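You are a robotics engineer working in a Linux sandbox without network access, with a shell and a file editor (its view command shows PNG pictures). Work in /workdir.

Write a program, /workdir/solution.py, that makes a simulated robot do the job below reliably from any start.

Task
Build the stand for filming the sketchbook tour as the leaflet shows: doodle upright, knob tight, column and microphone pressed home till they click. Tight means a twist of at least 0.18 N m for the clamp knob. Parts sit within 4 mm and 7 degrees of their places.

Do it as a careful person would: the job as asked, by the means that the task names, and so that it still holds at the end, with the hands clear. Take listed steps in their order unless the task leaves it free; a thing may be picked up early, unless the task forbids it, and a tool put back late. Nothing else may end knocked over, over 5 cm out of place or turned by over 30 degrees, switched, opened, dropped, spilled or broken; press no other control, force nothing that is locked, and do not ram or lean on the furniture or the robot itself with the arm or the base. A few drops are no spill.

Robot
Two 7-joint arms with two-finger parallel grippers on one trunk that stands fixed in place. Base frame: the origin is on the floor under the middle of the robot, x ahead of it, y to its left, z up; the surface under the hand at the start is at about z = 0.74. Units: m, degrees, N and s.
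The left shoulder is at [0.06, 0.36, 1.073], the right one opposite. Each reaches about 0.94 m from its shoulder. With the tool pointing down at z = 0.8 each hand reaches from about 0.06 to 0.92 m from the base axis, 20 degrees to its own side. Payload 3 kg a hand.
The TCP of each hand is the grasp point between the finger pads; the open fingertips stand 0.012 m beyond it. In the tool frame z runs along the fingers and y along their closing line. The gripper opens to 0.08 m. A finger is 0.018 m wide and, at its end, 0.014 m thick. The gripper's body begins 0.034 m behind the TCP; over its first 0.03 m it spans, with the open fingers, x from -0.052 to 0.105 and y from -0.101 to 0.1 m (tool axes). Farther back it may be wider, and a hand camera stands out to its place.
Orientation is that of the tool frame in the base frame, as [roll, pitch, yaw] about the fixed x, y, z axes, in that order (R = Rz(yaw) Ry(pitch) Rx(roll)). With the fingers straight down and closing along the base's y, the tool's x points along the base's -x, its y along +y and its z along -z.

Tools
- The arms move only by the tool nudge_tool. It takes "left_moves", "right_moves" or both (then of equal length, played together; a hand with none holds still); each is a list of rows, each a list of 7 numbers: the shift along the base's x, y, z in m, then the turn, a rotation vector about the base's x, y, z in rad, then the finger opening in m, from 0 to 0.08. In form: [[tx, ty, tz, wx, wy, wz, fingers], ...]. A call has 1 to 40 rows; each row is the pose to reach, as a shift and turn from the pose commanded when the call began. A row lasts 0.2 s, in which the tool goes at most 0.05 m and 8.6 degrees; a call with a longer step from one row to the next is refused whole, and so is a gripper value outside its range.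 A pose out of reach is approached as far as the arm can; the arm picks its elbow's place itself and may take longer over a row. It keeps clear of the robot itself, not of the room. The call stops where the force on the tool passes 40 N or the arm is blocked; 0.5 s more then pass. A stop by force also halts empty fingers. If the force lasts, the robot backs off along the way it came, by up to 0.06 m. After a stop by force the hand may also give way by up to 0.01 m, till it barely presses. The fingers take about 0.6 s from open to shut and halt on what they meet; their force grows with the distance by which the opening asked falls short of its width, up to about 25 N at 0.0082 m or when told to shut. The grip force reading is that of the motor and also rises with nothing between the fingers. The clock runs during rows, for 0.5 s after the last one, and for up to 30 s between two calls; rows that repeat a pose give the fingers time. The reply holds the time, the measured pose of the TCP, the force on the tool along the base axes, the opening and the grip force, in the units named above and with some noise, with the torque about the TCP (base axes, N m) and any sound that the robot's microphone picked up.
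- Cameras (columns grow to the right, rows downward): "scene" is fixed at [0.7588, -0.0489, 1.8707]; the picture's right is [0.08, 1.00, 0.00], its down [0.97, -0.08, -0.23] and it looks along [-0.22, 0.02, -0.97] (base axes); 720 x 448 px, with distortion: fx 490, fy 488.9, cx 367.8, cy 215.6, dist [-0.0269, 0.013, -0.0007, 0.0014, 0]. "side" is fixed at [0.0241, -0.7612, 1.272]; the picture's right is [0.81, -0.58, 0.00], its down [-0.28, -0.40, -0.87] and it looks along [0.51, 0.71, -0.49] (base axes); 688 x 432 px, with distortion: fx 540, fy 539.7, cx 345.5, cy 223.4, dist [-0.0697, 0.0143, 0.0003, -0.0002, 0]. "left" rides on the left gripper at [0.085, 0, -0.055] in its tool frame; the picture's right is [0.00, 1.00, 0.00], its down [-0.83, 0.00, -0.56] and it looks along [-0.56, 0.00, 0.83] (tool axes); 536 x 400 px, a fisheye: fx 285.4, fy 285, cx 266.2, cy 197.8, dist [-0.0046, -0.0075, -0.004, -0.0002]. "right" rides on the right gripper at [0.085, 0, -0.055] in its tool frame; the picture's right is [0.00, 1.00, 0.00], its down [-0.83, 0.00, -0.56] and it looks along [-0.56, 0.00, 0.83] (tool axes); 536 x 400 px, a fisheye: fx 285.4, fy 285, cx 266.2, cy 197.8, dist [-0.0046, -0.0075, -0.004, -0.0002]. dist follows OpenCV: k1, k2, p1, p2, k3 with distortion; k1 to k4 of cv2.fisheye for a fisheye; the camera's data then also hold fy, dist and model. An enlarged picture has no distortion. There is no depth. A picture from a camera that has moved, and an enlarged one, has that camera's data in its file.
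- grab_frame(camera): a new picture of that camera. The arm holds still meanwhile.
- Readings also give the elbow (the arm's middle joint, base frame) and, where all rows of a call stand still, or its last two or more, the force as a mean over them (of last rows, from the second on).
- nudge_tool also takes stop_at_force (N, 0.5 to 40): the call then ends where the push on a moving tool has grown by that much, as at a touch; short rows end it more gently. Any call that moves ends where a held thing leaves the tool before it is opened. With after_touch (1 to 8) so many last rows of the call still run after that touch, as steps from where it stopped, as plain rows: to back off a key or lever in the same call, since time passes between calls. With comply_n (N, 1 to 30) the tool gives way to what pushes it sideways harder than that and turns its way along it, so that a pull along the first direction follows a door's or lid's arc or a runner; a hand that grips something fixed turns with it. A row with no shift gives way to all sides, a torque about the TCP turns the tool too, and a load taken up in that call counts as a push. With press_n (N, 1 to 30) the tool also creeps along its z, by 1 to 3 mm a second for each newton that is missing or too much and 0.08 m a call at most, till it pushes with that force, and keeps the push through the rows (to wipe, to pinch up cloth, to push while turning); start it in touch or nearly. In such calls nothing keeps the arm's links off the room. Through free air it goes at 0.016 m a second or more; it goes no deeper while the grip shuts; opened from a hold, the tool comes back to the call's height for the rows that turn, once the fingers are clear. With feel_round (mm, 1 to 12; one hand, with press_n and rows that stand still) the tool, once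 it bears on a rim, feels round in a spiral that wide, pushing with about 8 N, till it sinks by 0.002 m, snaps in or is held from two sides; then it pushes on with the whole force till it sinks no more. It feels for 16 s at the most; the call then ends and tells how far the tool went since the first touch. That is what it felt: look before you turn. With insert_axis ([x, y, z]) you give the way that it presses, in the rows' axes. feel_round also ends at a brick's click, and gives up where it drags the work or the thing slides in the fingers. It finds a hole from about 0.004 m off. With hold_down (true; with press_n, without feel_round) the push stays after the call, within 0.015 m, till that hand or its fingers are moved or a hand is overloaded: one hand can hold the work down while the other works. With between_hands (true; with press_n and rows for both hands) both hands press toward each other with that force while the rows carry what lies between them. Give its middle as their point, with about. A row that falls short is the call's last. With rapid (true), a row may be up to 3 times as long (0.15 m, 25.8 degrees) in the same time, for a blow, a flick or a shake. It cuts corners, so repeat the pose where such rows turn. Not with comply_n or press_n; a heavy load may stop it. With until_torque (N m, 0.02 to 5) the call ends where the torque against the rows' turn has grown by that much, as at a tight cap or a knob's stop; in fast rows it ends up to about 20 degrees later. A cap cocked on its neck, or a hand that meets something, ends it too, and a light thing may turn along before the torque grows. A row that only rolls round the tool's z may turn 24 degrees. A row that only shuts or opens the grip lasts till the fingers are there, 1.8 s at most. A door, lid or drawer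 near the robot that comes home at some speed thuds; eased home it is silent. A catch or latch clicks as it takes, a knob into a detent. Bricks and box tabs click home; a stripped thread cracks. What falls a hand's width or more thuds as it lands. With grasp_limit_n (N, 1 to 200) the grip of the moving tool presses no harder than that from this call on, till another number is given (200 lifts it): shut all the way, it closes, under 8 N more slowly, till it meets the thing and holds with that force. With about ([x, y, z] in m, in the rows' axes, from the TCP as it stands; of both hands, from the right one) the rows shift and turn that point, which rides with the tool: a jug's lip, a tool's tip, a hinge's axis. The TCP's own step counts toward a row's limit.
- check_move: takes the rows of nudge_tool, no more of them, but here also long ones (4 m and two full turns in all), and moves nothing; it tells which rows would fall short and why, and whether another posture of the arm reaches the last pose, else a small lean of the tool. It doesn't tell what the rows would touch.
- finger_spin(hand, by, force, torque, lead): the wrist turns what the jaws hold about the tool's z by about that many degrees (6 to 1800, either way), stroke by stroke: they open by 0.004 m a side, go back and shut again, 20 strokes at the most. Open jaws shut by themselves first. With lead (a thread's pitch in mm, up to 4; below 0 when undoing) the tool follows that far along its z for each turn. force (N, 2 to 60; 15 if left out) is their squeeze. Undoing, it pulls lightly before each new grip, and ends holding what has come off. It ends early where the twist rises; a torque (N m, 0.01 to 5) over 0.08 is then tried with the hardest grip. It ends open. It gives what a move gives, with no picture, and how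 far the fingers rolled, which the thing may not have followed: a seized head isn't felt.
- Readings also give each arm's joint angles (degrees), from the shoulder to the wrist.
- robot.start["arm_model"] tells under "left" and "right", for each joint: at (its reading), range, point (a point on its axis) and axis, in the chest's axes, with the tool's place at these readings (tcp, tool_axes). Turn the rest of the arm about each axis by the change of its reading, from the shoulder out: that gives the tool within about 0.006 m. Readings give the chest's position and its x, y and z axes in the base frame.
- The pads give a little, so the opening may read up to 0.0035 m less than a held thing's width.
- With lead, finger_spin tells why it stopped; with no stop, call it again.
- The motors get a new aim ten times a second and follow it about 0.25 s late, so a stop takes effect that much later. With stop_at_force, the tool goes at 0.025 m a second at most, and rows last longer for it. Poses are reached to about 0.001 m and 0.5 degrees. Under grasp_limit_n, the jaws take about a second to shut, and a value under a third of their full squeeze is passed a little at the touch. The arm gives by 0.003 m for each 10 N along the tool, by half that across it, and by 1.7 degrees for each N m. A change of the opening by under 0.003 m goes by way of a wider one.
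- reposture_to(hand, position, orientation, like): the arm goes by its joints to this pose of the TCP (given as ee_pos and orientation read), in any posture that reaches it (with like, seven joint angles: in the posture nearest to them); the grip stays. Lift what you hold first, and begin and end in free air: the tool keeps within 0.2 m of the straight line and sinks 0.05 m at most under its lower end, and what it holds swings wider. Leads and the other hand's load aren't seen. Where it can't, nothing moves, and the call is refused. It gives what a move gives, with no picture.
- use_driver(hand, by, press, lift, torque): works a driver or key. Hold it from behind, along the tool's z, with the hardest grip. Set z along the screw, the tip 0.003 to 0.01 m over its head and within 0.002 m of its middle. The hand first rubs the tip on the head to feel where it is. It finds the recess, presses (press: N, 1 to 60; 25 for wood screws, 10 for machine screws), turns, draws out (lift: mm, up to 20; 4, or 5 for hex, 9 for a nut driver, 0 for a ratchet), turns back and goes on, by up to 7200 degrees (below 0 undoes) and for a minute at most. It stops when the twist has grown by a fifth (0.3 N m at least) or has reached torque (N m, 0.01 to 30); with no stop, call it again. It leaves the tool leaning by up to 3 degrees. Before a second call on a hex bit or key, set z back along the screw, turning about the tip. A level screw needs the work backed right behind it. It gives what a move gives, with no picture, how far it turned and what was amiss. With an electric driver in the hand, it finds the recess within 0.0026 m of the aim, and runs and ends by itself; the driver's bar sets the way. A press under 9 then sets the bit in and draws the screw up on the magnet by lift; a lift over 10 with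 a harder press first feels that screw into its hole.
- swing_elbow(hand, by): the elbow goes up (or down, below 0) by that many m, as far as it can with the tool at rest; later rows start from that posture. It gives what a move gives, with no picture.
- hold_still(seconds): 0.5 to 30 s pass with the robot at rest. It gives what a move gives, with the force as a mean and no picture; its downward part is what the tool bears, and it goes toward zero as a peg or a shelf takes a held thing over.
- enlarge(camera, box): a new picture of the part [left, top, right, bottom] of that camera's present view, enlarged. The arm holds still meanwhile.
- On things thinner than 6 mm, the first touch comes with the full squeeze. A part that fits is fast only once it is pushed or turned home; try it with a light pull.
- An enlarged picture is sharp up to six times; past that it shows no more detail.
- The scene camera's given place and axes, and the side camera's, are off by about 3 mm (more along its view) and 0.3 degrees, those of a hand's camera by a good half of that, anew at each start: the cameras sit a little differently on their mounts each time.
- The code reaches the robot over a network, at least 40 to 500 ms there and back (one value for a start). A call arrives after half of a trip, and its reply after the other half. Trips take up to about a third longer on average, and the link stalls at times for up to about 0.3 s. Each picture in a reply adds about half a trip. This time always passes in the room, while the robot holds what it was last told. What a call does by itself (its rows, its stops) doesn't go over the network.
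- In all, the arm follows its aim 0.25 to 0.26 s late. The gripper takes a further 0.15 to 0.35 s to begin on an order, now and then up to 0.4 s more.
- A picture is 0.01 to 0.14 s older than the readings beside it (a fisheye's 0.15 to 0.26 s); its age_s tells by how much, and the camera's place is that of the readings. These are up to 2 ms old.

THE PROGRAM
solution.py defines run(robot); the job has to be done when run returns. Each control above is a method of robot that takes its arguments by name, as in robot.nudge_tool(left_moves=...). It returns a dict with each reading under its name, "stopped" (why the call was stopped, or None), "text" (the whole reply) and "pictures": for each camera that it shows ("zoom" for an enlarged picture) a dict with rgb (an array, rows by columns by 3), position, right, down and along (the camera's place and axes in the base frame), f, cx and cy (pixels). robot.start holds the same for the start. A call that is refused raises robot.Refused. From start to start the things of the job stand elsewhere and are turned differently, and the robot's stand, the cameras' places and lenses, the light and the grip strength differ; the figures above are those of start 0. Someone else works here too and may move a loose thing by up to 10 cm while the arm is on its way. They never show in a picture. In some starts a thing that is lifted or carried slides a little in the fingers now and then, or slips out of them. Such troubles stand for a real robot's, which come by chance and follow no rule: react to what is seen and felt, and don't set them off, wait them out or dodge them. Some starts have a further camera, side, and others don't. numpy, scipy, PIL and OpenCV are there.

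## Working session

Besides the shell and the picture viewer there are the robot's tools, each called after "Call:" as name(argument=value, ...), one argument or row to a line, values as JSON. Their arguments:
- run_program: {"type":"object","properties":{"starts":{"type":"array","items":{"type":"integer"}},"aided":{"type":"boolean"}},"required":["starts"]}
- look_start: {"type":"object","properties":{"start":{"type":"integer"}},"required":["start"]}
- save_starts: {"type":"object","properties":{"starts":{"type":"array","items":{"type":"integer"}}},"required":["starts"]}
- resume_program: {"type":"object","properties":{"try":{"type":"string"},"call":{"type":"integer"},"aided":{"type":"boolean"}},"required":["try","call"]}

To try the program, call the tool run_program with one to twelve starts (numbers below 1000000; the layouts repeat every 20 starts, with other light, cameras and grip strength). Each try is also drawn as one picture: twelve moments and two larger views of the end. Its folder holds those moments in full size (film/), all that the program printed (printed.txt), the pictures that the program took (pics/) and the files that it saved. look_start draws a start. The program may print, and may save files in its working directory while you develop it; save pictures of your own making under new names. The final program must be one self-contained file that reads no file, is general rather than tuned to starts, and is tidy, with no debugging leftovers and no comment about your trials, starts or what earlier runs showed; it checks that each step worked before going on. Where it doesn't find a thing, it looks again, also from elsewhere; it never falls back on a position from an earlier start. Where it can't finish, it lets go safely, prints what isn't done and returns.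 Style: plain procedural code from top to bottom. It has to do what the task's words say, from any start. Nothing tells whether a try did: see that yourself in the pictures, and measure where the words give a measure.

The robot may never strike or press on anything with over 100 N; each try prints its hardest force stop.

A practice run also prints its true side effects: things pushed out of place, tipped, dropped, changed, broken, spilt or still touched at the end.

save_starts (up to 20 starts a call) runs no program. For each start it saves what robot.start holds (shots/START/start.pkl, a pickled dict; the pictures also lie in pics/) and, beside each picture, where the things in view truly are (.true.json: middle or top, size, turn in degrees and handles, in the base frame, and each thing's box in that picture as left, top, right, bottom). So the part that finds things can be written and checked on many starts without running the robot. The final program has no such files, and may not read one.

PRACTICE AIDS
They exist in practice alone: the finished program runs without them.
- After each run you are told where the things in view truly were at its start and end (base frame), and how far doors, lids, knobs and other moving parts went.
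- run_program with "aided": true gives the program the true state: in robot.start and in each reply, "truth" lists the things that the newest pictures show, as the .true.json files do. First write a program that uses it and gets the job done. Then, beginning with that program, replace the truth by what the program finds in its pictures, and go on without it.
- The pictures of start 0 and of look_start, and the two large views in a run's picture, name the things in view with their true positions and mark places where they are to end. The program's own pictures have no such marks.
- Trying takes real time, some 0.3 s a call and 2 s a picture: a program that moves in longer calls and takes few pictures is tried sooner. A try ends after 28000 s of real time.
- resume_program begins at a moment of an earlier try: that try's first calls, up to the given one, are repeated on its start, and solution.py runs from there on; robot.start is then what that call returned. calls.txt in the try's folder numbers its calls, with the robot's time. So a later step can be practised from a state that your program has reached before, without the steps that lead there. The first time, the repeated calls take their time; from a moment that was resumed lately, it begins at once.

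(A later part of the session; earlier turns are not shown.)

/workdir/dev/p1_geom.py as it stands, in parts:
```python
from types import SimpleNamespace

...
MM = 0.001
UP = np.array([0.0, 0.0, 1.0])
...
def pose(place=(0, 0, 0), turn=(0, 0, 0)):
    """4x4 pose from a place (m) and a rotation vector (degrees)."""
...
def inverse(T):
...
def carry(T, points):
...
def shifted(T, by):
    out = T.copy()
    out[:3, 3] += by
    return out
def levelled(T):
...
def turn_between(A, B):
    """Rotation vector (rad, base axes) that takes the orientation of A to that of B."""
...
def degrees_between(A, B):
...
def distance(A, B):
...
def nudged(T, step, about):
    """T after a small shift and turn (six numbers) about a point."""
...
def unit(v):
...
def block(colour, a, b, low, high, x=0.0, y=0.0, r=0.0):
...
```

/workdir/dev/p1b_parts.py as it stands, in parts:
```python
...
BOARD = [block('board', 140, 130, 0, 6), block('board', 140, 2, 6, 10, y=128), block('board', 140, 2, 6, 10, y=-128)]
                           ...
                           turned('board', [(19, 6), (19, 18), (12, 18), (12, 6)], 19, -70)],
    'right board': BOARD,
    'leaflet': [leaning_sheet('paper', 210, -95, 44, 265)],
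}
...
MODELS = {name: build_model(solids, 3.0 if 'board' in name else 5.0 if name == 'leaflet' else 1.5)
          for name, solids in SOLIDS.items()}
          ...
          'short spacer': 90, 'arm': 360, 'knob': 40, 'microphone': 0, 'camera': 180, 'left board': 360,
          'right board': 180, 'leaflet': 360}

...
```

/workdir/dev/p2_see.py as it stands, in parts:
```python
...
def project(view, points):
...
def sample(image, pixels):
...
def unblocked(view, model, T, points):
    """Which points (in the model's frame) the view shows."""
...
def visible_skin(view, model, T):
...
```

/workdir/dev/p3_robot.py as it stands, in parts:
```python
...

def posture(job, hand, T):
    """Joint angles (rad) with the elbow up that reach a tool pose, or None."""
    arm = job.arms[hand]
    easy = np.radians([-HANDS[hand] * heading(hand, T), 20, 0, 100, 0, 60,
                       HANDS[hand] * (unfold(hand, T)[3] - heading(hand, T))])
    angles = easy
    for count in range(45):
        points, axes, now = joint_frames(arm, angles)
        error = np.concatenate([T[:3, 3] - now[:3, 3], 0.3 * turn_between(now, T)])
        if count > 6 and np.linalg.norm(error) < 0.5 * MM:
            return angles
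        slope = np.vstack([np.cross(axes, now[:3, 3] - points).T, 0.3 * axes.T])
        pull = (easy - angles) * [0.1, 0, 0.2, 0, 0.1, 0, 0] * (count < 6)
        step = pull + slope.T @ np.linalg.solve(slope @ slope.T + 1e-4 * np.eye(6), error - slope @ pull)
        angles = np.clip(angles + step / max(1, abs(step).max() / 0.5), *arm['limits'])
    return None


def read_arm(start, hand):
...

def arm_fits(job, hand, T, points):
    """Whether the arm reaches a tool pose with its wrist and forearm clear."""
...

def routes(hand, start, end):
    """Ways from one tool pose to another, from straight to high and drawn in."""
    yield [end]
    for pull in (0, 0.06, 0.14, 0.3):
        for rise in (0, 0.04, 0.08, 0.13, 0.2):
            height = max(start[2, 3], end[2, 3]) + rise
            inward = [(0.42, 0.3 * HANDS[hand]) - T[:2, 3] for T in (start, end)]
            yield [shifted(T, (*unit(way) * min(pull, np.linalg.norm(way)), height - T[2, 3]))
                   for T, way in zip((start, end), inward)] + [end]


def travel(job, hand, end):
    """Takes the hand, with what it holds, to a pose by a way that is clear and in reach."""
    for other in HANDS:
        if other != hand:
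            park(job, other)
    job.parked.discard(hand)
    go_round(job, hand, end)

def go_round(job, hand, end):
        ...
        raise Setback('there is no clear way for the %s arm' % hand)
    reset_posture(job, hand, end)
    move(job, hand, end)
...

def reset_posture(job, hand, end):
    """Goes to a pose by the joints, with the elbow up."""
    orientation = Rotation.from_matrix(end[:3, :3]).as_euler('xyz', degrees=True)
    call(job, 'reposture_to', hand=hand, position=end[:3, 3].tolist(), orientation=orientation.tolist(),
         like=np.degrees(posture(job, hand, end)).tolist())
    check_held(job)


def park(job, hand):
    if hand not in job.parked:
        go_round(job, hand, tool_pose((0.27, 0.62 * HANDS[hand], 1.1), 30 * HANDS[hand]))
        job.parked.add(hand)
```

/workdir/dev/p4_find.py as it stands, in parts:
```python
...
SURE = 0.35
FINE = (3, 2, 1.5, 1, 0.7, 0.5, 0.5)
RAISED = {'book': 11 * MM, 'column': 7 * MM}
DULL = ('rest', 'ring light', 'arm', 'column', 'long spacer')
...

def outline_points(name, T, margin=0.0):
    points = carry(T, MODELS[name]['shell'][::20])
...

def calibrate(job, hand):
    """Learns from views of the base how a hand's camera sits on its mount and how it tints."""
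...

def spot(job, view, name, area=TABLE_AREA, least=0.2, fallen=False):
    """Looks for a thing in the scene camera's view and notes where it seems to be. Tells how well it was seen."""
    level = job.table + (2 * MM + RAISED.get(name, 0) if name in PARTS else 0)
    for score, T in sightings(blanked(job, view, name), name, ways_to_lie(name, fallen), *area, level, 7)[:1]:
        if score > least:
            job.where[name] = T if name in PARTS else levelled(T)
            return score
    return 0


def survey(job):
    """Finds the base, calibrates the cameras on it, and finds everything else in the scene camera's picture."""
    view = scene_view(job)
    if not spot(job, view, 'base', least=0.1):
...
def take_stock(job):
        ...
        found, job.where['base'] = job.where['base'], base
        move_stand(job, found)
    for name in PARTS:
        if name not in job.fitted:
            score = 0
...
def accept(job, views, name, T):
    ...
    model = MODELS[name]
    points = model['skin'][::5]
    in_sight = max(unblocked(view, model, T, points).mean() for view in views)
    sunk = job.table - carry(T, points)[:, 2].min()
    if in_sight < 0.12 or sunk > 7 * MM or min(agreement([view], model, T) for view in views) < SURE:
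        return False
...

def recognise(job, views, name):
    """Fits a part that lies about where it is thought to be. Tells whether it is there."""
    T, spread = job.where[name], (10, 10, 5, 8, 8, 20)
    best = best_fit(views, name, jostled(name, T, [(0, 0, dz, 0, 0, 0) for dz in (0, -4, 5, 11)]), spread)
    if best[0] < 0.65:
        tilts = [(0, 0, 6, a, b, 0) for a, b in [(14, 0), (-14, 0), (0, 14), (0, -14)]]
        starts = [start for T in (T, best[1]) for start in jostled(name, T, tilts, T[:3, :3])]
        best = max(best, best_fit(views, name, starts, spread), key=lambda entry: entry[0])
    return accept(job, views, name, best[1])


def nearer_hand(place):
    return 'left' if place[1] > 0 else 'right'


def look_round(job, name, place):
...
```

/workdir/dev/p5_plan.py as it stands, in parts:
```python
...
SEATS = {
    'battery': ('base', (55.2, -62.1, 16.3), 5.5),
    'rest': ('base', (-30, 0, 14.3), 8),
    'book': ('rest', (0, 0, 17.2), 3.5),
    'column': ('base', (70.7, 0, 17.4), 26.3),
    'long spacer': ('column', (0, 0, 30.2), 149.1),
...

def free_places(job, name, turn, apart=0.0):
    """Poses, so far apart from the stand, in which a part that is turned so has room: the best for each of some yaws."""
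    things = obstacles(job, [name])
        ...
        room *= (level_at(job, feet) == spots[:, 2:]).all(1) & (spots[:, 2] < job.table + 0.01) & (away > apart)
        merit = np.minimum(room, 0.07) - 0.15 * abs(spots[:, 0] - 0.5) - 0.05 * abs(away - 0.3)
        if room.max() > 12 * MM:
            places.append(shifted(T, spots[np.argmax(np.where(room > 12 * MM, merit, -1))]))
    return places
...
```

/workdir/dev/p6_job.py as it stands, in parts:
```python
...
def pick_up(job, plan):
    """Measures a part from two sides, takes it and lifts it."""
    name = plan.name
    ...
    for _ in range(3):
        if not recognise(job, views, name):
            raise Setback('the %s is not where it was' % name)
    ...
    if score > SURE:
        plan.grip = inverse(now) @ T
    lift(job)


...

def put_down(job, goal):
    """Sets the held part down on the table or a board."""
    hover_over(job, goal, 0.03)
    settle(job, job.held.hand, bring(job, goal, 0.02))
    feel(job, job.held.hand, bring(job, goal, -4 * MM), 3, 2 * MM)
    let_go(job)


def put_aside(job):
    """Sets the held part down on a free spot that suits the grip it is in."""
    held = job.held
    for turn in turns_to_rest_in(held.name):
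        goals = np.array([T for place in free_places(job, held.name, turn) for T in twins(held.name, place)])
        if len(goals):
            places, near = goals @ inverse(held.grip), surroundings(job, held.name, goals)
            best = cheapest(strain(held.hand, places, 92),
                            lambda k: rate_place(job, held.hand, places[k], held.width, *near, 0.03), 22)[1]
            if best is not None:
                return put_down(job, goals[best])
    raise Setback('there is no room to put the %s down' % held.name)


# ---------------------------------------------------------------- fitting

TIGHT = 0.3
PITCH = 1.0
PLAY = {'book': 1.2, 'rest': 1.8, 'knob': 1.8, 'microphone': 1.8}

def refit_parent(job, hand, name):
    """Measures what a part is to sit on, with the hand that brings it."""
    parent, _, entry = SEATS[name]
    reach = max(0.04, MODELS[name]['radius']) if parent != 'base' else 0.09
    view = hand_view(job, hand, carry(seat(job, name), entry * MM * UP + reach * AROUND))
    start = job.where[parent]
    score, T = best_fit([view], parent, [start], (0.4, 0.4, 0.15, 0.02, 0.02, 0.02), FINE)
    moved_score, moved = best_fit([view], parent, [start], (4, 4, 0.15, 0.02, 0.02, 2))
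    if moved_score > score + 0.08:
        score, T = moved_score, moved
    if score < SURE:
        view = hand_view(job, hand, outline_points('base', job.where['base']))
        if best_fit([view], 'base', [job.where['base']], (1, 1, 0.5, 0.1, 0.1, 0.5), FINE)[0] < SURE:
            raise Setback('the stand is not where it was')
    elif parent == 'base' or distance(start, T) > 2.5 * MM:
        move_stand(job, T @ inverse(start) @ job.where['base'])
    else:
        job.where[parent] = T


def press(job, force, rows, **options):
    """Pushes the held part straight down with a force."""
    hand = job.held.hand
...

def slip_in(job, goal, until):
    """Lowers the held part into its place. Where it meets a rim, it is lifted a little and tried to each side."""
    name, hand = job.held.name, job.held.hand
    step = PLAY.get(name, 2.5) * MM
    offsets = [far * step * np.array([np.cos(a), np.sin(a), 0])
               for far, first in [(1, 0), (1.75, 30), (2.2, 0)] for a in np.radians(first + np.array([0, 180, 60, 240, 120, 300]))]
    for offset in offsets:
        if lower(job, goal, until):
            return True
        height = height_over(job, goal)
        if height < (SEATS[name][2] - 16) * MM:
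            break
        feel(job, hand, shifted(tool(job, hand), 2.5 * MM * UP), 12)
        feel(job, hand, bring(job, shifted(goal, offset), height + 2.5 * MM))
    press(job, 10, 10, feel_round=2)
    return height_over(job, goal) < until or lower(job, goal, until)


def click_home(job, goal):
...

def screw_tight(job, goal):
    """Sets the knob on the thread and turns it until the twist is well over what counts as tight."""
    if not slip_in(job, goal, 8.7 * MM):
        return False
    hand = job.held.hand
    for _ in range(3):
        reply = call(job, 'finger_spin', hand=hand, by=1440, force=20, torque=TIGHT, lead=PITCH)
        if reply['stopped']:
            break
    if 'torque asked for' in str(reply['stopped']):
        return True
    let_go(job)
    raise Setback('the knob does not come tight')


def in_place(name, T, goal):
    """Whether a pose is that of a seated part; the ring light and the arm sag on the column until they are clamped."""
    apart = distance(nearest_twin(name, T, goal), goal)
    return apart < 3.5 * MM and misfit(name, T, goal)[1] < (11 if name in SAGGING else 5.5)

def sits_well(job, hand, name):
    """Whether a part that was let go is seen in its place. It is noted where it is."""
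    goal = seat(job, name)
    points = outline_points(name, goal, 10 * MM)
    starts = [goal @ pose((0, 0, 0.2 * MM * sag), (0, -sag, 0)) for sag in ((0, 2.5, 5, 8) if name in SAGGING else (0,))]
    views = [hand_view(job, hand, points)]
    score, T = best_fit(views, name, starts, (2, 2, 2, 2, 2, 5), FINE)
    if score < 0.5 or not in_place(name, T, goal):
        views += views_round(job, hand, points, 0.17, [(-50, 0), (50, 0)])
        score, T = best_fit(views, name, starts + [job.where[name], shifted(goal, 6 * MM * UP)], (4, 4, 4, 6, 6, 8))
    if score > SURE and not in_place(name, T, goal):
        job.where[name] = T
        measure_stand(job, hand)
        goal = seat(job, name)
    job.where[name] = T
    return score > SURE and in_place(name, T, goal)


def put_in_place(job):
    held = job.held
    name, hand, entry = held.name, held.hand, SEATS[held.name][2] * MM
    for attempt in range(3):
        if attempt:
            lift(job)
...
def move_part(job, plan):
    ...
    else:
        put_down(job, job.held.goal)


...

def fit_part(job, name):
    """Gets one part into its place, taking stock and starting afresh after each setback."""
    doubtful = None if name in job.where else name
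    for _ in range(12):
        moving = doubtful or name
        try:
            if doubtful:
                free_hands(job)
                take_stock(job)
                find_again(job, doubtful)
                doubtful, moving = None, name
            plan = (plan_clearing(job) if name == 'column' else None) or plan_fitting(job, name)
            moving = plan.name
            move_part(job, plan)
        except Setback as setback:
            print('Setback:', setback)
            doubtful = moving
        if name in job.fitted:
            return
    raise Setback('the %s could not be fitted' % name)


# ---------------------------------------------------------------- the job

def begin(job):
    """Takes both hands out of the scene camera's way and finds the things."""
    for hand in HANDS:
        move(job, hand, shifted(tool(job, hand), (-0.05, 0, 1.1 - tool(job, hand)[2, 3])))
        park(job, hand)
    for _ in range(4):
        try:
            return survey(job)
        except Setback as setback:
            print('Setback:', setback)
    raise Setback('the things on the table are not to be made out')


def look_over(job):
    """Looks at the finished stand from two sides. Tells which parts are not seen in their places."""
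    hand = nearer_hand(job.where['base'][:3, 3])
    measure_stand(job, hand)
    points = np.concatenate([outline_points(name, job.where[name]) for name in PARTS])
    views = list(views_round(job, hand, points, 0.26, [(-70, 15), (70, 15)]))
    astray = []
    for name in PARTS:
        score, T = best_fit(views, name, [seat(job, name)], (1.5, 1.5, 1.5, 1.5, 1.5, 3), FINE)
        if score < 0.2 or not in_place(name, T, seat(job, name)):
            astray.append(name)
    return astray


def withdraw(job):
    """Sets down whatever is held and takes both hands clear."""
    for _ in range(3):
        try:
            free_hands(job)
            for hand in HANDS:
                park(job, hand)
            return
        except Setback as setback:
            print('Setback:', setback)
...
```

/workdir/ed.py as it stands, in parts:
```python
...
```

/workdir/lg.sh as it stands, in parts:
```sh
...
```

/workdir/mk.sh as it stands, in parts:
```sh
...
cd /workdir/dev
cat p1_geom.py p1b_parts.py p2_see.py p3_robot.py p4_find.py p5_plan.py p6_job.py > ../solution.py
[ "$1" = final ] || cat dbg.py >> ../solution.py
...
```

```bash
cd /workdir && for r in 014_start22 015_start21; do awk '/state|heldknob/{next} /===== knob/{f=1} /===== microphone/{f=0} f' runs/$r/log.txt | tail -22 | sed -e 's/ q \[[^]]*\]//; s/ \+/ /g' | cut -c1-420; done; ./lg.sh 015_start21 'TRUE' 420 | tail -1;  ./lg.sh 014_start22 'TRUE' 420 | tail -1
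```

```text
 #327 t720.7 nudge r 3 [ 480.3 -405. 828.4 42.9 0.6 0.3] F [0.9, -0.5, 0.2] o 0.0448 
 #328 t722.8 nudge r 7 {'stop_at_force': 6, 'comply_n': 30} [ 478.5 -403.6 804.7 43.1 -0.7 1. ] F [-0.3, -1.2, 0.0] o 0.0448 
 #329 t726.4 nudge r 14 {'stop_at_force': 6, 'comply_n': 30} [ 478. -404.6 755.8 43.1 -0.7 1. ] F [-0.1, 0.3, 0.2] o 0.0448 
fit pick_up knob v [330] x1 score 0.64 moved [0.66 0.31 0.21] [-0. 0.01 0.15] err [ 0.7 -0. 0.6] 0.1s
 #331 t728.7 nudge r 3 [ 478. -404.5 755.8 43.1 -0.7 1. ] F [-0.2, -0.5, -0.5] o 0.0293 
 #332 t732.1 nudge r 13 {'stop_at_force': 12, 'comply_n': 30} [ 478.1 -404.7 800.1 43.1 -0.7 1. ] F [0.2, -0.2, 0.3] o 0.0293 
 #334 t739.0 nudge r 29 [731.5 48.5 968.5 60.7 0.2 -0.1] F [0.2, 0.5, -1.4] o 0.0293 
fit check_grip knob v [335] x1 score 0.58 moved [ 0.07 -0.11 0.2 ] [-0.02 -0.06 -0.02] err [-0.4 -0.6 0.6] 0.2s
fit check_grip knob v [335] x12 score 0.63 moved [-0.65 -0.27 0.76] [-0.03 -0.46 -0.04] err [ 0.1 -0. 0. ] 3.5s
fit refit_parent column v [336] x1 score 0.24 moved [-0.12 -0. -0.01] [ 0. -0. 0.] err [0.7 0.7 0.9] 0.1s
fit refit_parent column v [336] x1 score 0.57 moved [-1.09 -1.29 -0. ] [ 0. -0. -0.] err [-0.2 -0.6 0.9] 0.1s
 #337 t745.2 nudge r 4 {'stop_at_force': 6, 'comply_n': 30} [729.6 46.1 956.8 60.7 -0.2 0.3] F [-0.8, 0.3, -1.0] o 0.0293 
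 over [ 0.3 0.1 13.9] [0.3 0.1 0.1]
 #338 t747.5 nudge r 9 {'stop_at_force': 7, 'comply_n': 30} [729.3 46. 948.8 60.6 -0.3 0.2] F [-0.7, 0.2, 1.4] o 0.0292 {'stopped': "stopped in row 8 (right hand): touch on the row's line, as far along as the tool got", 'stopped in row 8 (right hand)': "touch on the row's line, as far along as the tool got"}
 over [ 0.1 -0. 5.9] [ 0.1 -0. -0. ]
 #339 t812.1 finge r 0 {'by': 1440, 'force': 20, 'torque': 0.3, 'lead': 1.0} [730. 47.8 945.9 -80.2 0.5 0.3] F [-0.8, -0.8, -0.6] o 0.0454 {'fingers rolled': 1040.0, 'strokes': 7}
 #340 t876.5 finge r 0 {'by': 1440, 'force': 20, 'torque': 0.3, 'lead': 1.0} [729.4 47.2 943.6 -70.8 0.3 0.2] F [-0.2, -0.7, 0.4] o 0.0454 {'fingers rolled': 890.0, 'strokes': 6}
 #341 t914.0 finge r 0 {'by': 1440, 'force': 20, 'torque': 0.3, 'lead': 1.0} [729.5 46.1 943.3 67.5 0.5 0.2] F [0.0, -0.4, -0.2] o 0.0455 {'stopped': 'the twist at the wrist rose to the torque asked for', 'fingers rolled': 249.0, 'strokes': 4}
 #342 t915.6 nudge r 3 [729.5 46.1 943.3 67.5 0.5 0.2] F [0.1, -0.9, 0.1] o 0.0386 
 #343 t918.8 nudge r 12 {'stop_at_force': 6, 'comply_n': 30} [729.4 46.1 983.3 67.5 0.5 0.2] F [0.1, -0.6, 1.0] o 0.0386 
fit sits_well knob v [344] x1 score 0.64 moved [ 0.16 0.15 -0.19] [-0.51 0.22 7.56] err [ 0. -0.4 0.3] 0.2s
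TRUE base [0.66, 0.047, 0.762] -90.0 colu [-0.7 0. -0.2] -90.0; knob [-0.8 0. 0.2] -45.0
 #485 t956.0 nudge r 3 [ 526.4 -499.8 764.1 20.5 -0.7 0.8] F [0.1, 0.3, 0.5] o 0.029 
fit measure_grip knob v [486] x1 score 0.61 moved [-0.43 0.25 -0.08] [ 0.02 -0.25 -0. ] err [-1.8 -0.7 3.8] 0.1s
 #487 t960.0 nudge r 13 {'stop_at_force': 12, 'comply_n': 30} [ 525.8 -499.9 809.3 20.5 -0.7 0.8] F [-0.3, 0.5, 0.3] o 0.029 
 #489 t966.3 nudge r 25 [629.7 -97.3 967.8 79.8 -0.2 0. ] F [-0.1, 0.6, 0.0] o 0.029 
fit measure_grip knob v [490] x1 score 0.58 moved [-0.22 0.3 -0.32] [0.01 0.2 0.02] err [-0.7 -1.1 3.8] 0.1s
fit check_grip knob v [490] x6 score 0.64 moved [-0.03 0.39 -0.84] [ 0.02 -0.46 0.03] err [-0.9 -1.3 4.3] 1.0s
fit check_grip knob v [490] x12 score 0.65 moved [-1.44 0.43 0.09] [ 0.03 -1.17 0.03] err [-0.6 0.1 3.4] 2.0s
fit refit_parent column v [491] x1 score 0.22 moved [-0.13 -0.06 -0.01] [ 0. -0. 0.] err [-0.1 1.5 2.1] 0.0s
fit refit_parent column v [491] x1 score 0.43 moved [-0.59 -1.8 -0. ] [0. 0. 0.17] err [-0.6 -0.2 2.1] 0.0s
 #492 t972.3 nudge r 4 {'stop_at_force': 6, 'comply_n': 30} [629.4 -99.6 956.4 80.3 -0.2 0. ] F [-0.4, -0.1, -0.8] o 0.029 
 #493 t973.5 nudge r 2 {'stop_at_force': 6, 'comply_n': 30} [630.9 -98.6 956.6 79.8 -0.7 0.1] F [-0.2, 0.4, -0.3] o 0.029 
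 #494 t974.8 nudge r 2 {'stop_at_force': 6, 'comply_n': 30} [629.5 -99.5 955.8 80.3 -0.1 0.5] F [-0.5, -0.6, -0.5] o 0.029 
 over [-0.7 -0.2 13.6] [0.2 0.4 0.2]
 #495 t976.4 nudge r 9 {'stop_at_force': 7, 'comply_n': 30} [ 629.9 -100.5 950.7 80.3 -0.3 0.4] F [0.5, -0.2, 0.3] o 0.029 {'stopped': "stopped in row 4 (right hand): touch on the row's line, as far along as the tool got", 'stopped in row 4 (right hand)': "touch on the row's line, as far along as the tool got"}
 over [-0.3 -1.3 8.5] [0. 0.2 0.2]
 #496 t1044.0 finge r 0 {'by': 1440, 'force': 20, 'torque': 0.3, 'lead': 1.0} [ 630.2 -99.2 947.3 -110.4 0.8 0.2] F [0.0, -0.5, 0.5] o 0.0453 {'fingers rolled': 1090.0, 'strokes': 7}
 #497 t1110.6 finge r 0 {'by': 1440, 'force': 20, 'torque': 0.3, 'lead': 1.0} [630.2 -98.8 945.2 249.2 1.5 -0.3] F [-0.2, -0.5, -0.1] o 0.0453 {'fingers rolled': 900.0, 'strokes': 6}
 #498 t1138.2 finge r 0 {'by': 1440, 'force': 20, 'torque': 0.3, 'lead': 1.0} [630.3 -99.8 944.4 -66.8 1.3 -0.2] F [-0.3, -0.6, 0.0] o 0.0453 {'stopped': 'the twist at the wrist rose to the torque asked for', 'fingers rolled': 149.0, 'strokes': 3}
 #499 t1139.9 nudge r 3 [630.3 -99.8 944.4 -66.8 1.3 -0.2] F [0.4, 0.3, -0.8] o 0.0383 
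 #500 t1143.2 nudge r 12 {'stop_at_force': 6, 'comply_n': 30} [ 630.1 -101.2 984.4 -66.8 1.3 -0.2] F [-0.2, -0.4, 0.2] o 0.0383 
fit sits_well knob v [501] x1 score 0.70 moved [-0.06 0.32 0.98] [ 0.22 0.13 -8.76] err [-0.5 0.1 2.7] 0.1s
TRUE base [0.56, -0.099, 0.762] -90.0 colu [-0.7 0. -0.2] -91.0; knob [-0.8 0. 0.2] -179.0
TRUE base [0.56, -0.099, 0.762] -90.0 batt [0.8 -0.9 -0.5] -90.0; rest [1. 0. 1.4] -90.0; book [1. 0. 1.1] -90.0; colu [-0.7 0. -0.2] -91.0; long [-0.7 0. 0.2] 179.0; ring [-1.2 1. 0.2] -91.0; shor [-0.7 0. 0.7] -91.0; arm [0.4 1. 0.2] -91.0; knob [-0.8 0. 0.2] -180.0; micr [-0.7 0. 0.2] -9.0; came [0.6 2. -0.1] 89.0
TRUE base [0.66, 0.047, 0.762] -90.0 batt [-0.2 1.1 -0.5] 90.0; rest [0. -1. 1.4] 90.0; book [0. -1. 1.1] -90.0; colu [-0.7 0. -0.2] -90.0; long [-0.7 0. 0.2] 90.0; ring [-1.2 0. 0.2] -90.0; shor [-0.7 0. 0.7] 180.0; arm [-0.5 0. 0.2] -90.0; knob [-0.8 0. 0.2] -45.0; micr [-0.7 0. 0.2] 147.0; came [0.6 0. -0.1] -90.0
```

```bash
cd /workdir && cp -r dev /tmp/dev_bak_2 && cat > /tmp/e1.py <<'EOF'
from ed import *
# ---- parts
sub('p1b_parts.py',"    'right board': BOARD,\n","    'right board': BOARD + [block('board', 15, 22, 6, 14, -100.5, -72)],\n")
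sub('p1b_parts.py',"'right board': 180,","'right board': 360,")

# ---- robot
func('p3_robot.py','posture','''
def posture(job, hand, T):
    """Joint angles (rad) with the elbow up that come nearest to a tool pose, and whether they reach it."""
    arm = job.arms[hand]
    easy = np.radians([-HANDS[hand] * heading(hand, T), 20, 0, 100, 0, 60,
                       HANDS[hand] * (unfold(hand, T)[3] - heading(hand, T))])
    angles = easy
    for count in range(45):
        points, axes, now = joint_frames(arm, angles)
        error = np.concatenate([T[:3, 3] - now[:3, 3], 0.3 * turn_between(now, T)])
        if count > 6 and np.linalg.norm(error) < 0.5 * MM:
            return angles, True
        slope = np.vstack([np.cross(axes, now[:3, 3] - points).T, 0.3 * axes.T])
        pull = (easy - angles) * [0.1, 0, 0.2, 0, 0.1, 0, 0] * (count < 6)
        step = pull + slope.T @ np.linalg.solve(slope @ slope.T + 1e-4 * np.eye(6), error - slope @ pull)
        angles = np.clip(angles + step / max(1, abs(step).max() / 0.5), *arm['limits'])
    return angles, False
''')
func('p3_robot.py','arm_fits','''
def arm_fits(job, hand, T, points, with_ease=True):
    """Whether wrist and forearm are clear at a tool pose and, if asked for, the arm reaches it with ease."""
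    angles, reached = posture(job, hand, T)
    joints = joint_frames(job.arms[hand], angles)[0]
    spine = np.concatenate([np.linspace(joints[3], joints[5], 7), np.linspace(joints[5], backed(T, 0.207)[:3, 3], 3)])
    near = points[points[:, 2] > spine[:, 2].min() - 0.075]
    return ((reached or not with_ease) and spine[:, 2].min() > job.table + 0.08
            and np.linalg.norm(near[:, None] - spine, axis=2).min(initial=1) > (0.075 if with_ease else 0.065))
''')
func('p3_robot.py','routes','''
def routes(hand, start, end):
    """Ways from one tool pose to another, from straight to high and drawn in."""
    yield [end]
    for pull in (0, 0.06, 0.14, 0.3):
        for rise in (0, 0.04, 0.08, 0.13, 0.2):
            for out, into in [(0, 0), (0.07, 0), (0, 0.07), (0.07, 0.07)]:
                first, last = backed(start, out), backed(end, into)
                height = max(first[2, 3], last[2, 3]) + rise
                inward = [(0.42, 0.3 * HANDS[hand]) - T[:2, 3] for T in (first, last)]
                high = [shifted(T, (*unit(way) * min(pull, np.linalg.norm(way)), height - T[2, 3]))
                        for T, way in zip((first, last), inward)]
                stops = [start, first, *high, last, end]
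                yield [b for a, b in zip(stops, stops[1:]) if not np.allclose(a, b)]
''')
func('p3_robot.py','go_round','''
def clear_routes(job, hand, end):
    """The routes to a pose that keep off all things, each with its poses: the roomy ones first, then the tight ones."""
    start, points = tool(job, hand), obstacles(job)
    opening = max(job.opening[hand], job.readings[hand + '_opening'])
    gaps = [(way_gap(job, T, opening, points) - MM, T) for T in (start, end)]
    for room, growth, with_ease in [(20 * MM, 0.25, True), (20 * MM, 0.25, False), (7 * MM, 0.05, False)]:
        for route in routes(hand, start, end):
            poses = [T for a, b in zip([start] + route, route) for T in between(hand, a, b, 0.02, 10)]
            if all(way_gap(job, T, opening, points) >= min(room, *(gap + growth * distance(T, stop) for gap, stop in gaps))
                   for T in poses) and all(arm_fits(job, hand, T, points, with_ease) for T in poses[3::4]):
                yield route, poses


def go_round(job, hand, end):
    """Goes to a pose by a clear route. An arm that has wound itself up too far for that is first unwound, high up."""
    for attempt in range(2):
        if attempt:
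            unwind(job, hand)
        for route, poses in islice(clear_routes(job, hand, end), 6):
            if in_reach(job, hand, poses):
                return move(job, hand, *route)
    raise Setback('there is no clear way for the %s arm' % hand)
''')
func('p3_robot.py','reset_posture','''
def reset_posture(job, hand, end):
    """Goes to a pose by the joints, with the elbow up."""
    orientation = Rotation.from_matrix(end[:3, :3]).as_euler('xyz', degrees=True)
    call(job, 'reposture_to', hand=hand, position=end[:3, 3].tolist(), orientation=orientation.tolist(),
         like=np.degrees(posture(job, hand, end)[0]).tolist())
    check_held(job)


def unwind(job, hand):
    """Takes the hand as far toward a place high over the table as it gets, and gives the arm its plain posture there."""
    call(job, 'swing_elbow', hand=hand, by=0.4)
    high = tool_pose((0.45, 0.25 * HANDS[hand], 1.12), -45 * HANDS[hand])
    for route, poses in islice(clear_routes(job, hand, high), 1):
        play(job, hand, [T for a, b in zip([tool(job, hand)] + route, route) for T in between(hand, a, b, 0.02, 5)],
             comply_n=10)
    if tool(job, hand)[2, 3] > 1.05:
        reset_posture(job, hand, high)
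''')
func('p3_robot.py','park','''
def park(job, hand):
    """Takes a hand out of the way of the other one and of the scene camera."""
    if hand not in job.parked:
        end = tool_pose((0.27, 0.62 * HANDS[hand], 1.1), 30 * HANDS[hand])
        go_round(job, hand, end)
        job.parked.add(hand)
        if abs(job.readings[hand + '_joint angles'] - np.degrees(posture(job, hand, end)[0])).max() > 60:
            reset_posture(job, hand, end)
''')
sub('p1_geom.py','from types import','from itertools import islice\nfrom types import')
EOF
python3 /tmp/e1.py 2>&1 || PYTHONPATH=. python3 /tmp/e1.py; cat > /tmp/t1.py <<'EOF'
exec(open('/workdir/dev/t_state.py').read())
job=load_state('015_start23/state_1062_heldarm.pkl')
for h in HANDS:
    for T in (tool_pose((0.27, 0.62 * HANDS[h], 1.1), 30 * HANDS[h]),tool_pose((0.45, 0.25 * HANDS[h], 1.12), -45 * HANDS[h]),tool_pose((0.45, 0.25 * HANDS[h], 1.06), -45 * HANDS[h])): print(np.degrees(posture(job,h,T)[0]),posture(job,h,T)[1])
h='right';start=shifted(job.held.pick,0.045*UP);set_tool(job,h,start,0.021)
end=bring(job,seat(job,'arm'),0.047)
t=time.time()
for route,poses in islice(clear_routes(job,h,end),6): print([unfold(h,T)[:4] for T in route],time.time()-t)
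EOF
OMP_NUM_THREADS=1 python3 /tmp/t1.py
```

```text
[-51.04 -40.38   0.03 151.28   0.02  69.1  -21.04] True
[ 15.77 -26.99   0.01 138.61   0.01  68.38 -29.25] True
[ 15.77 -24.12   0.01 145.25   0.01  58.87 -29.25] True
[-51.1  -40.38  -0.02 151.28  -0.01  69.09 -21.08] True
[ 15.73 -27.05  -0.02 138.66  -0.    68.39 -29.26] True
[ 15.73 -24.19  -0.02 145.31  -0.    58.88 -29.26] True
[array([   0.75,   -0.27,    1.04, -117.68]), array([  0.67,   0.05,   1.04, 178.96]), array([  0.68,   0.05,   0.97, 178.96])] 3.913965940475464
[array([   0.74,   -0.28,    0.88, -117.68]), array([   0.74,   -0.28,    1.04, -117.68]), array([  0.67,   0.05,   1.04, 178.96]), array([  0.68,   0.05,   0.97, 178.96])] 4.043076038360596
[array([   0.75,   -0.27,    1.01, -117.68]), array([  0.68,   0.05,   1.01, 178.96]), array([  0.68,   0.05,   0.97, 178.96])] 4.156912326812744
[array([   0.74,   -0.28,    0.88, -117.68]), array([   0.74,   -0.28,    1.01, -117.68]), array([  0.68,   0.05,   1.01, 178.96]), array([  0.68,   0.05,   0.97, 178.96])] 4.28636622428894
[array([   0.75,   -0.27,    1.08, -117.68]), array([  0.67,   0.05,   1.08, 178.96]), array([  0.67,   0.05,   1.04, 178.96]), array([  0.68,   0.05,   0.97, 178.96])] 4.404862642288208
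[array([   0.74,   -0.28,    0.88, -117.68]), array([   0.74,   -0.28,    1.08, -117.68]), array([  0.67,   0.05,   1.08, 178.96]), array([  0.67,   0.05,   1.04, 178.96]), array([  0.68,   0.05,   0.97, 178.96])] 4.528860569000244
```

```bash
cd /workdir && cat > /tmp/e1.py <<'EOF'
from ed import *
func('p3_robot.py','routes','''
def routes(hand, start, end):
    """Ways from one tool pose to another, from straight to high and drawn in."""
    yield [end]
    for out, into in [(0, 0), (0.07, 0), (0, 0.07), (0.07, 0.07)]:
        first, last = backed(start, out), backed(end, into)
        inward = [(0.42, 0.3 * HANDS[hand]) - T[:2, 3] for T in (first, last)]
        for pull, rise in sorted(product((0, 0.07, 0.15, 0.3), (0, 0.04, 0.08, 0.13, 0.2)), key=sum):
            height = max(first[2, 3], last[2, 3]) + rise
            high = [shifted(T, (*unit(way) * min(pull, np.linalg.norm(way)), height - T[2, 3]))
                    for T, way in zip((first, last), inward)]
            stops = [start, first, *high, last, end]
            yield [b for a, b in zip(stops, stops[1:]) if not np.allclose(a, b)]
''')
sub('p1_geom.py','import islice','import islice, product')
sub('p3_robot.py','islice(clear_routes(job, hand, end), 6)','islice(clear_routes(job, hand, end), 12)')
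sub('p3_robot.py','''        play(job, hand, [T for a, b in zip([tool(job, hand)] + route, route) for T in between(hand, a, b, 0.02, 5)],
             comply_n=10)
''','''        play(job, hand, [T for a, b in zip([tool(job, hand)] + route, route) for T in between(hand, a, b, 0.02, 7)],
             stop_at_force=10)
''')

# ---- find
sub('p4_find.py',"RAISED = {'book': 11 * MM, 'column': 7 * MM}","RAISED = {'book': 8 * MM, 'column': 4 * MM}")
func('p4_find.py','calibrate','''
def touch_base(job, hand):
    """The base's pose at the height that the fingertips find on its top."""
    base = job.where['base']
    touching = tool_pose(carry(base, (14.3 + 12) * MM * UP), -45 * HANDS[hand])
    job.opening[hand] = 0.02
    travel(job, hand, backed(touching, 0.025))
    touched = feel(job, hand, backed(touching, -0.01), 3, 2 * MM)
    error = tool(job, hand)[2, 3] - touching[2, 3]
    feel(job, hand, backed(touching, 0.025), 12)
    if not touched or abs(error) > 8 * MM:
        raise Setback('the %s hand does not feel the base where it is seen' % hand)
    return shifted(base, error * UP)


def calibrate(job, hand):
    """Learns from views of the base, and from a touch on it, how a hand's camera sits on its mount and how it tints."""
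    model, base = MODELS['base'], job.where['base']
    views = list(views_round(job, hand, outline_points('base', base), 0.24, [(30, -30), (65, -12), (0, 5), (-60, -10)]))
    if len(views) > 2:
        skin, colours, _ = visible_skin(views[0], model, base)
        gain = BASE_BLUE / np.median(sample(views[0]['rgb'], project(views[0], skin[colours == 'blue'])), axis=0)
        views = [dict(view, rgb=view['rgb'] * np.float32(gain), slopes={}) for view in views]
        T, mount = fit_with_camera(views, model, base, (20, 20, 10, 0.01, 0.01, 5))
        scores = [agreement([dict(view, T=view['T'] @ mount)], model, T) for view in views]
        if min(scores) > SURE and np.mean(scores) > 0.55:
            job.where['base'] = T
            T, mount = fit_with_camera(views, model, touch_base(job, hand), (20, 20, 0.01, 0.01, 0.01, 5))
            job.where['base'], job.table = T, T[2, 3]
            job.mount[hand], job.gain[hand] = job.mount[hand] @ mount, job.gain[hand] * gain
            return
    raise Setback('the %s camera does not make out the base' % hand)
''')
func('p4_find.py','spot','''
def spot(job, view, name, area=TABLE_AREA, least=0.2, fallen=False):
    """Looks for a thing in the scene camera's view and notes where it seems to be. Tells how well it was seen."""
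    raised = 0 if fallen else RAISED.get(name, 0)
    level = job.table + (3 * MM + raised if name in PARTS else 0)
    for score, T in sightings(blanked(job, view, name), name, ways_to_lie(name, fallen), *area, level, 7)[:1]:
        if score > least:
            ray = middle_of(name, T) - view['T'][:3, 3]
            sunk = level_at(job, middle_of(name, T)) + raised - lowest(name, T)
            job.where[name] = shifted(T, ray * sunk / ray[2]) if name in PARTS else levelled(T)
            return score
    return 0
''')
sub('p4_find.py','''def outline_points(''','''def lowest(name, T):
    return carry(T, MODELS[name]['faces'])[..., 2].min()


def laid_flat(name, T):
    """T turned about the part's middle until its most upright axis is quite upright."""
    axis = T[:3, np.argmax(abs(T[2, :3]))]
    return nudged(T, np.concatenate([np.zeros(3), np.cross(axis * np.sign(axis[2]), UP)]), middle_of(name, T))


def outline_points(''')
sub('p4_find.py','''    points = model['skin'][::5]
    in_sight = max(unblocked(view, model, T, points).mean() for view in views)
    sunk = job.table - carry(T, points)[:, 2].min()
    if in_sight < 0.12 or sunk > 7 * MM or''','''    in_sight = max(unblocked(view, model, T, model['skin'][::5]).mean() for view in views)
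    if in_sight < 0.12 or lowest(name, T) < job.table - 7 * MM or''')
func('p4_find.py','recognise','''
def recognise(job, views, name):
    """Fits a part that lies about where it is thought to be, flat if the views allow. Tells whether it is there."""
    T, spread = job.where[name], (10, 10, 5, 8, 8, 20)
    heights = [(0, 0, dz, 0, 0, 0) for dz in (0, -4, 5, 11)]
    score, best = best_fit(views, name, jostled(name, laid_flat(name, T), heights), (10, 10, 3, 0.5, 0.5, 20))
    tilts = [(0, 0, 6, a, b, 0) for a, b in [(14, 0), (-14, 0), (0, 14), (0, -14)]]
    for enough, starts in [(0.78, jostled(name, T, heights)),
                           (0.6, [start for T in (T, best) for start in jostled(name, T, tilts, T[:3, :3])])]:
        if score < enough:
            tilted_score, tilted = best_fit(views, name, starts, spread)
            if tilted_score > score + 0.04:
                score, best = tilted_score, tilted
    return accept(job, views, name, best)
''')
sub('p4_find.py','''        move_stand(job, found)
''','''        move_stand(job, found)
        measure_stand(job, nearer_hand(found[:3, 3]))
''')

# ---- plan
sub('p5_plan.py',"'rest': ('base', (-30, 0, 14.3), 8),","'rest': ('base', (-30, 0, 15.3), 7),")
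sub('p5_plan.py',"(55.2, -62.1, 16.3), 5.5)","(55.2, -62.1, 16), 5.8)")
sub('p5_plan.py',"(70.7, 0, 17.4)","(70.3, 0, 17.4)")
sub('p5_plan.py','''def free_places(job, name, turn, apart=0.0):
    """Poses, so far apart from the stand, in which a part that is turned so has room: the best for each of some yaws."""''',
'''def free_places(job, name, turn, apart=0.0, side=0):
    """Poses in which a part that is turned so has room, the best for each of some yaws.

    They are so far apart from the stand and, if it can be, on one side of the table."""''')
sub('p5_plan.py','''0.05 * abs(away - 0.3)
''','''0.05 * abs(away - 0.3)
        merit += 0.5 * np.minimum(side * spots[:, 1], 0)
''')

# ---- job
sub('p6_job.py','''        plan.grip = inverse(now) @ T
    lift(job)
''','''        plan.grip = inverse(now) @ T
''')
sub('p6_job.py','"""Measures a part from two sides, takes it and lifts it."""','"""Measures a part from two sides and shuts the fingers on it."""')
func('p6_job.py','lift','''
def depth_in_seat(job):
    """How far the held part has gone into or onto what it is to sit on; None if it is not over its place."""
    name = job.held.name
    if SEATS[name][0] in job.fitted:
        x, y, z = (inverse(seat(job, name)) @ tool(job, job.held.hand) @ job.held.grip)[:3, 3]
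        if np.hypot(x, y) < 8 * MM:
            return SEATS[name][2] * MM - z
    return None


def lift(job, rise):
    """Raises the held part straight up, and at least clear of its place if it is there."""
    hand, depth = job.held.hand, depth_in_seat(job)
    if depth is not None:
        rise = max(rise, depth + 15 * MM)
    if rise > MM and feel(job, hand, shifted(tool(job, hand), rise * UP), 12):
        name = job.held.name
        let_go(job)
        raise Setback('the %s does not come free' % name)
''')
func('p6_job.py','put_aside','''
def put_aside(job):
    """Sets the held part down on a free spot that suits the grip it is in, or else just as it is held."""
    held = job.held
    as_held = tuple(np.degrees(turn_between(np.eye(4), tool(job, held.hand) @ held.grip)))
    for turn in turns_to_rest_in(held.name) + [as_held]:
        goals = [T for place in free_places(job, held.name, turn, 0, HANDS[held.hand]) for T in twins(held.name, place)]
        for fall in (0, 3 * MM, 8 * MM, 20 * MM) if goals else ():
            places, near = shifted(np.array(goals), fall * UP) @ inverse(held.grip), surroundings(job, held.name, goals)
            best = cheapest(strain(held.hand, places, 92),
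                            lambda k: rate_place(job, held.hand, places[k], held.width, *near, 0.03), 22)[1]
            if best is not None:
                return put_down(job, shifted(goals[best], fall * UP))
    raise Setback('there is no room to put the %s down' % held.name)
''')
sub('p1_geom.py','out[:3, 3] += by','out[..., :3, 3] += by')
func('p6_job.py','put_down','''
def put_down(job, goal):
    """Sets the held part down on the table or a board."""
    try:
        hover_over(job, goal, 0.03)
    except Unclear:
        pass
    settle(job, job.held.hand, bring(job, goal, 0.02))
    feel(job, job.held.hand, bring(job, goal, -8 * MM), 3, 2 * MM)
    let_go(job)
''')
func('p6_job.py','refit_parent','''
def refit_parent(job, hand, name):
    """Measures what a part is to sit on, with the hand that brings it; where that is hidden, the base."""
    parent, _, entry = SEATS[name]
    reach = max(0.04, MODELS[name]['radius']) if parent != 'base' else 0.09
    looks = [(parent, carry(seat(job, name), entry * MM * UP + reach * AROUND)),
             ('base', outline_points('base', job.where['base']))]
    for thing, points in looks:
        view, start = hand_view(job, hand, points), job.where[thing]
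        score, T = best_fit([view], thing, [start], (0.4, 0.4, 0.15, 0.02, 0.02, 0.02), FINE)
        moved_score, moved = best_fit([view], thing, [start], (4, 4, 0.15, 0.02, 0.02, 2))
        if moved_score > max(score + 0.08, 0.42):
            score, T = moved_score, moved
        if score > SURE:
            if thing == 'column':
                T = shifted(start, T[:3, 3] - start[:3, 3])
            if thing in ('base', 'column') or distance(start, T) > 2.5 * MM:
                return move_stand(job, T @ inverse(start) @ job.where['base'])
            job.where[thing] = T
            return
    raise Setback('the stand is not where it was')
''')
func('p6_job.py','slip_in','''
def slip_in(job, goal, until):
    """Lowers the held part into its place. Where it meets a rim, it is lifted a little and tried to each side."""
    name, hand = job.held.name, job.held.hand
    step = PLAY.get(name, 2.5) * MM
    offsets = [far * step * np.array([np.cos(a), np.sin(a), 0])
               for far, first in [(1, 0), (1.8, 30)] for a in np.radians(first + np.array([0, 180, 60, 240, 120, 300]))]
    for offset in offsets + [np.zeros(3)]:
        if lower(job, goal, until):
            return True
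        height = height_over(job, goal)
        if height < (SEATS[name][2] - 16) * MM:
            break
        feel(job, hand, shifted(tool(job, hand), 2.5 * MM * UP), 12)
        feel(job, hand, bring(job, shifted(goal, offset), height + 2.5 * MM))
    press(job, 10, 10, feel_round=2)
    return height_over(job, goal) < until or lower(job, goal, until)
''')
func('p6_job.py','screw_tight','''
def screw_tight(job, goal):
    """Sets the knob on the thread and turns it until the twist is well over what counts as tight.

    A knob that binds while it still stands high is taken off again."""
    if not slip_in(job, goal, 8.7 * MM):
        return False
    hand = job.held.hand
    for _ in range(5):
        reply = call(job, 'finger_spin', hand=hand, by=1440, force=20, torque=TIGHT, lead=PITCH)
        if 'torque asked for' in str(reply['stopped']):
            if height_over(job, goal) < 3.5 * MM:
                return True
            call(job, 'finger_spin', hand=hand, by=-1440, force=40, lead=-PITCH)
            break
    let_go(job)
    raise Setback('the knob does not come tight')
''')
func('p6_job.py','in_place','''
def in_place(job, name):
    """Whether a part is on its seat; the ring light and the arm sag on the column until they are clamped."""
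    T, goal = job.where[name], seat(job, name)
    off = nearest_twin(name, T, goal)[:3, 3] - goal[:3, 3]
    angle = degrees_between(T, goal) if name == 'book' else misfit(name, T, goal)[1]
    if name in SLEEVES:
        return np.linalg.norm(off[:2]) < 5 * MM and abs(off[2]) < 4 * MM and angle < 13
    return np.linalg.norm(off) < 3.5 * MM and angle < 5.5
''')
func('p6_job.py','sits_well','''
def sits_well(job, hand, name):
    """Whether a part that was let go is seen in its place. It is noted where it is."""
    goal, released = seat(job, name), job.where[name]
    points = outline_points(name, goal, 10 * MM)
    starts = [goal @ pose((0, 0, 0.2 * MM * sag), (0, -sag, 0)) for sag in ((0, 2.5, 5, 8) if name in SAGGING else (0,))]
    views = [hand_view(job, hand, points)]
    score, job.where[name] = best_fit(views, name, starts, (2, 2, 2, 2, 2, 5), FINE)
    if score < 0.5 or not in_place(job, name):
        views += views_round(job, hand, points, 0.17, [(-50, 0), (50, 0)])
        score, job.where[name] = best_fit(views, name, starts + [released, shifted(goal, 6 * MM * UP)], (4, 4, 4, 6, 6, 8))
    if score > SURE and not in_place(job, name):
        measure_stand(job, hand)
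    return score > SURE and in_place(job, name)


def note_fitted(job, name):
    """Counts a part as one with the stand. Tightening the knob straightens what sagged."""
    job.fitted.append(name)
    for part in job.fitted[1:]:
        if part not in SAGGING or 'knob' in job.fitted:
            job.where[part] = seat(job, part)
''')
func('p6_job.py','put_in_place','''
def go_home(job, goal, attempt):
    """Takes the held part the last bit of its way. Tells whether it got there."""
    name = job.held.name
    if name in CLICKING:
        return click_home(job, goal)
    if name == 'knob':
        return screw_tight(job, goal)
    return slip_in(job, goal, job.held.fall + (6 if name in SLEEVES else 2 + attempt) * MM)


def put_in_place(job):
    """Carries the held part to its place, gets it home, lets go and checks it."""
    name, hand = job.held.name, job.held.hand
    entry = SEATS[name][2] * MM
    started = name in FASTENED and (depth_in_seat(job) or 0) > 2 * MM
    for attempt in range(3):
        if attempt or not started:
            lift(job, 0 if attempt else 0.045)
            hover_over(job, seat(job, name), entry + 15 * MM)
            refit_parent(job, hand, name)
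            settle(job, hand, bring(job, seat(job, name), entry + 4 * MM))
        if go_home(job, seat(job, name), attempt):
            break
    else:
        raise Setback('the %s does not go home' % name)
    let_go(job)
    if name not in FASTENED and not sits_well(job, hand, name):
        job.last_seen[name] = middle_of(name, seat(job, name))
        raise Setback('the %s does not sit in its place' % name)
    note_fitted(job, name)
''')
sub('p6_job.py',"TIGHT = 0.3\n","CLICKING = ('column', 'microphone')\nFASTENED = CLICKING + ('knob',)\nTIGHT = 0.3\n")
sub('p6_job.py','''    else:
        put_down(job, job.held.goal)''','''    else:
        lift(job, 0.045)
        put_down(job, job.held.goal)''')
sub('p6_job.py','''        lift(job)
        put_aside(job)''','''        lift(job, 0)
        put_aside(job)''')
func('p6_job.py','fit_part','''
def fit_part(job, name):
    """Gets one part into its place, taking stock and starting afresh after each setback."""
    doubtful = None if name in job.where else name
    for _ in range(12):
        moving = doubtful or name
        try:
            if doubtful:
                free_hands(job)
                take_stock(job)
                find_again(job, doubtful)
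                doubtful, moving = None, name
            if name not in FASTENED and in_place(job, name):
                return note_fitted(job, name)
            plan = (plan_clearing(job) if name == 'column' else None) or plan_fitting(job, name)
            moving = plan.name
            move_part(job, plan)
        except Setback as setback:
            print('Setback:', setback)
            doubtful = moving
        if name in job.fitted:
            return
    raise Setback('the %s could not be fitted' % name)
''')
func('p6_job.py','begin','''
def begin(job):
    """Takes both hands out of the scene camera's way and finds the things."""
    for _ in range(5):
        try:
            for hand in HANDS:
                if hand not in job.parked:
                    move(job, hand, shifted(tool(job, hand), (-0.05, 0, 1.1 - tool(job, hand)[2, 3])))
                    park(job, hand)
            return survey(job)
        except Setback as setback:
            print('Setback:', setback)
    raise Setback('the things on the table are not to be made out')
''')
func('p6_job.py','look_over','''
def look_over(job):
    """Looks at the finished stand from two sides. Loose parts that are not seen in their places count as not fitted."""
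    hand = nearer_hand(job.where['base'][:3, 3])
    measure_stand(job, hand)
    points = np.concatenate([outline_points(name, job.where[name]) for name in PARTS])
    views = list(views_round(job, hand, points, 0.26, [(-70, 15), (70, 15)]))
    for name in ('battery', 'book', 'camera') if views else ():
        score, job.where[name] = best_fit(views, name, [seat(job, name)], (1.5, 1.5, 1.5, 1.5, 1.5, 3), FINE)
        if score < 0.25 or not in_place(job, name):
            job.fitted.remove(name)
            job.last_seen[name] = middle_of(name, job.where.pop(name))


def build(job):
    """Fits all parts in the leaflet's order, and once more any that the last look does not find in place."""
    for inspected in (False, True):
        for name in PARTS:
            if name not in job.fitted:
                fit_part(job, name)
        if not inspected:
            look_over(job)
''')
sub('p6_job.py','''        for name in PARTS:
            if name not in job.fitted:
                fit_part(job, name)
        print(look_over(job))
''','''        build(job)
''')
EOF
PYTHONPATH=. python3 /tmp/e1.py; grep -n "Unclear\|in_place(" dev/p*.py
```

```text
dev/p6_job.py:125:    except Unclear:
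dev/p6_job.py:245:def in_place(job, name):
dev/p6_job.py:262:    if score < 0.5 or not in_place(job, name):
dev/p6_job.py:265:    if score > SURE and not in_place(job, name):
dev/p6_job.py:267:    return score > SURE and in_place(job, name)
dev/p6_job.py:288:def put_in_place(job):
dev/p6_job.py:315:        put_in_place(job)
dev/p6_job.py:345:            if name not in FASTENED and in_place(job, name):
dev/p6_job.py:382:        if score < 0.25 or not in_place(job, name):
```

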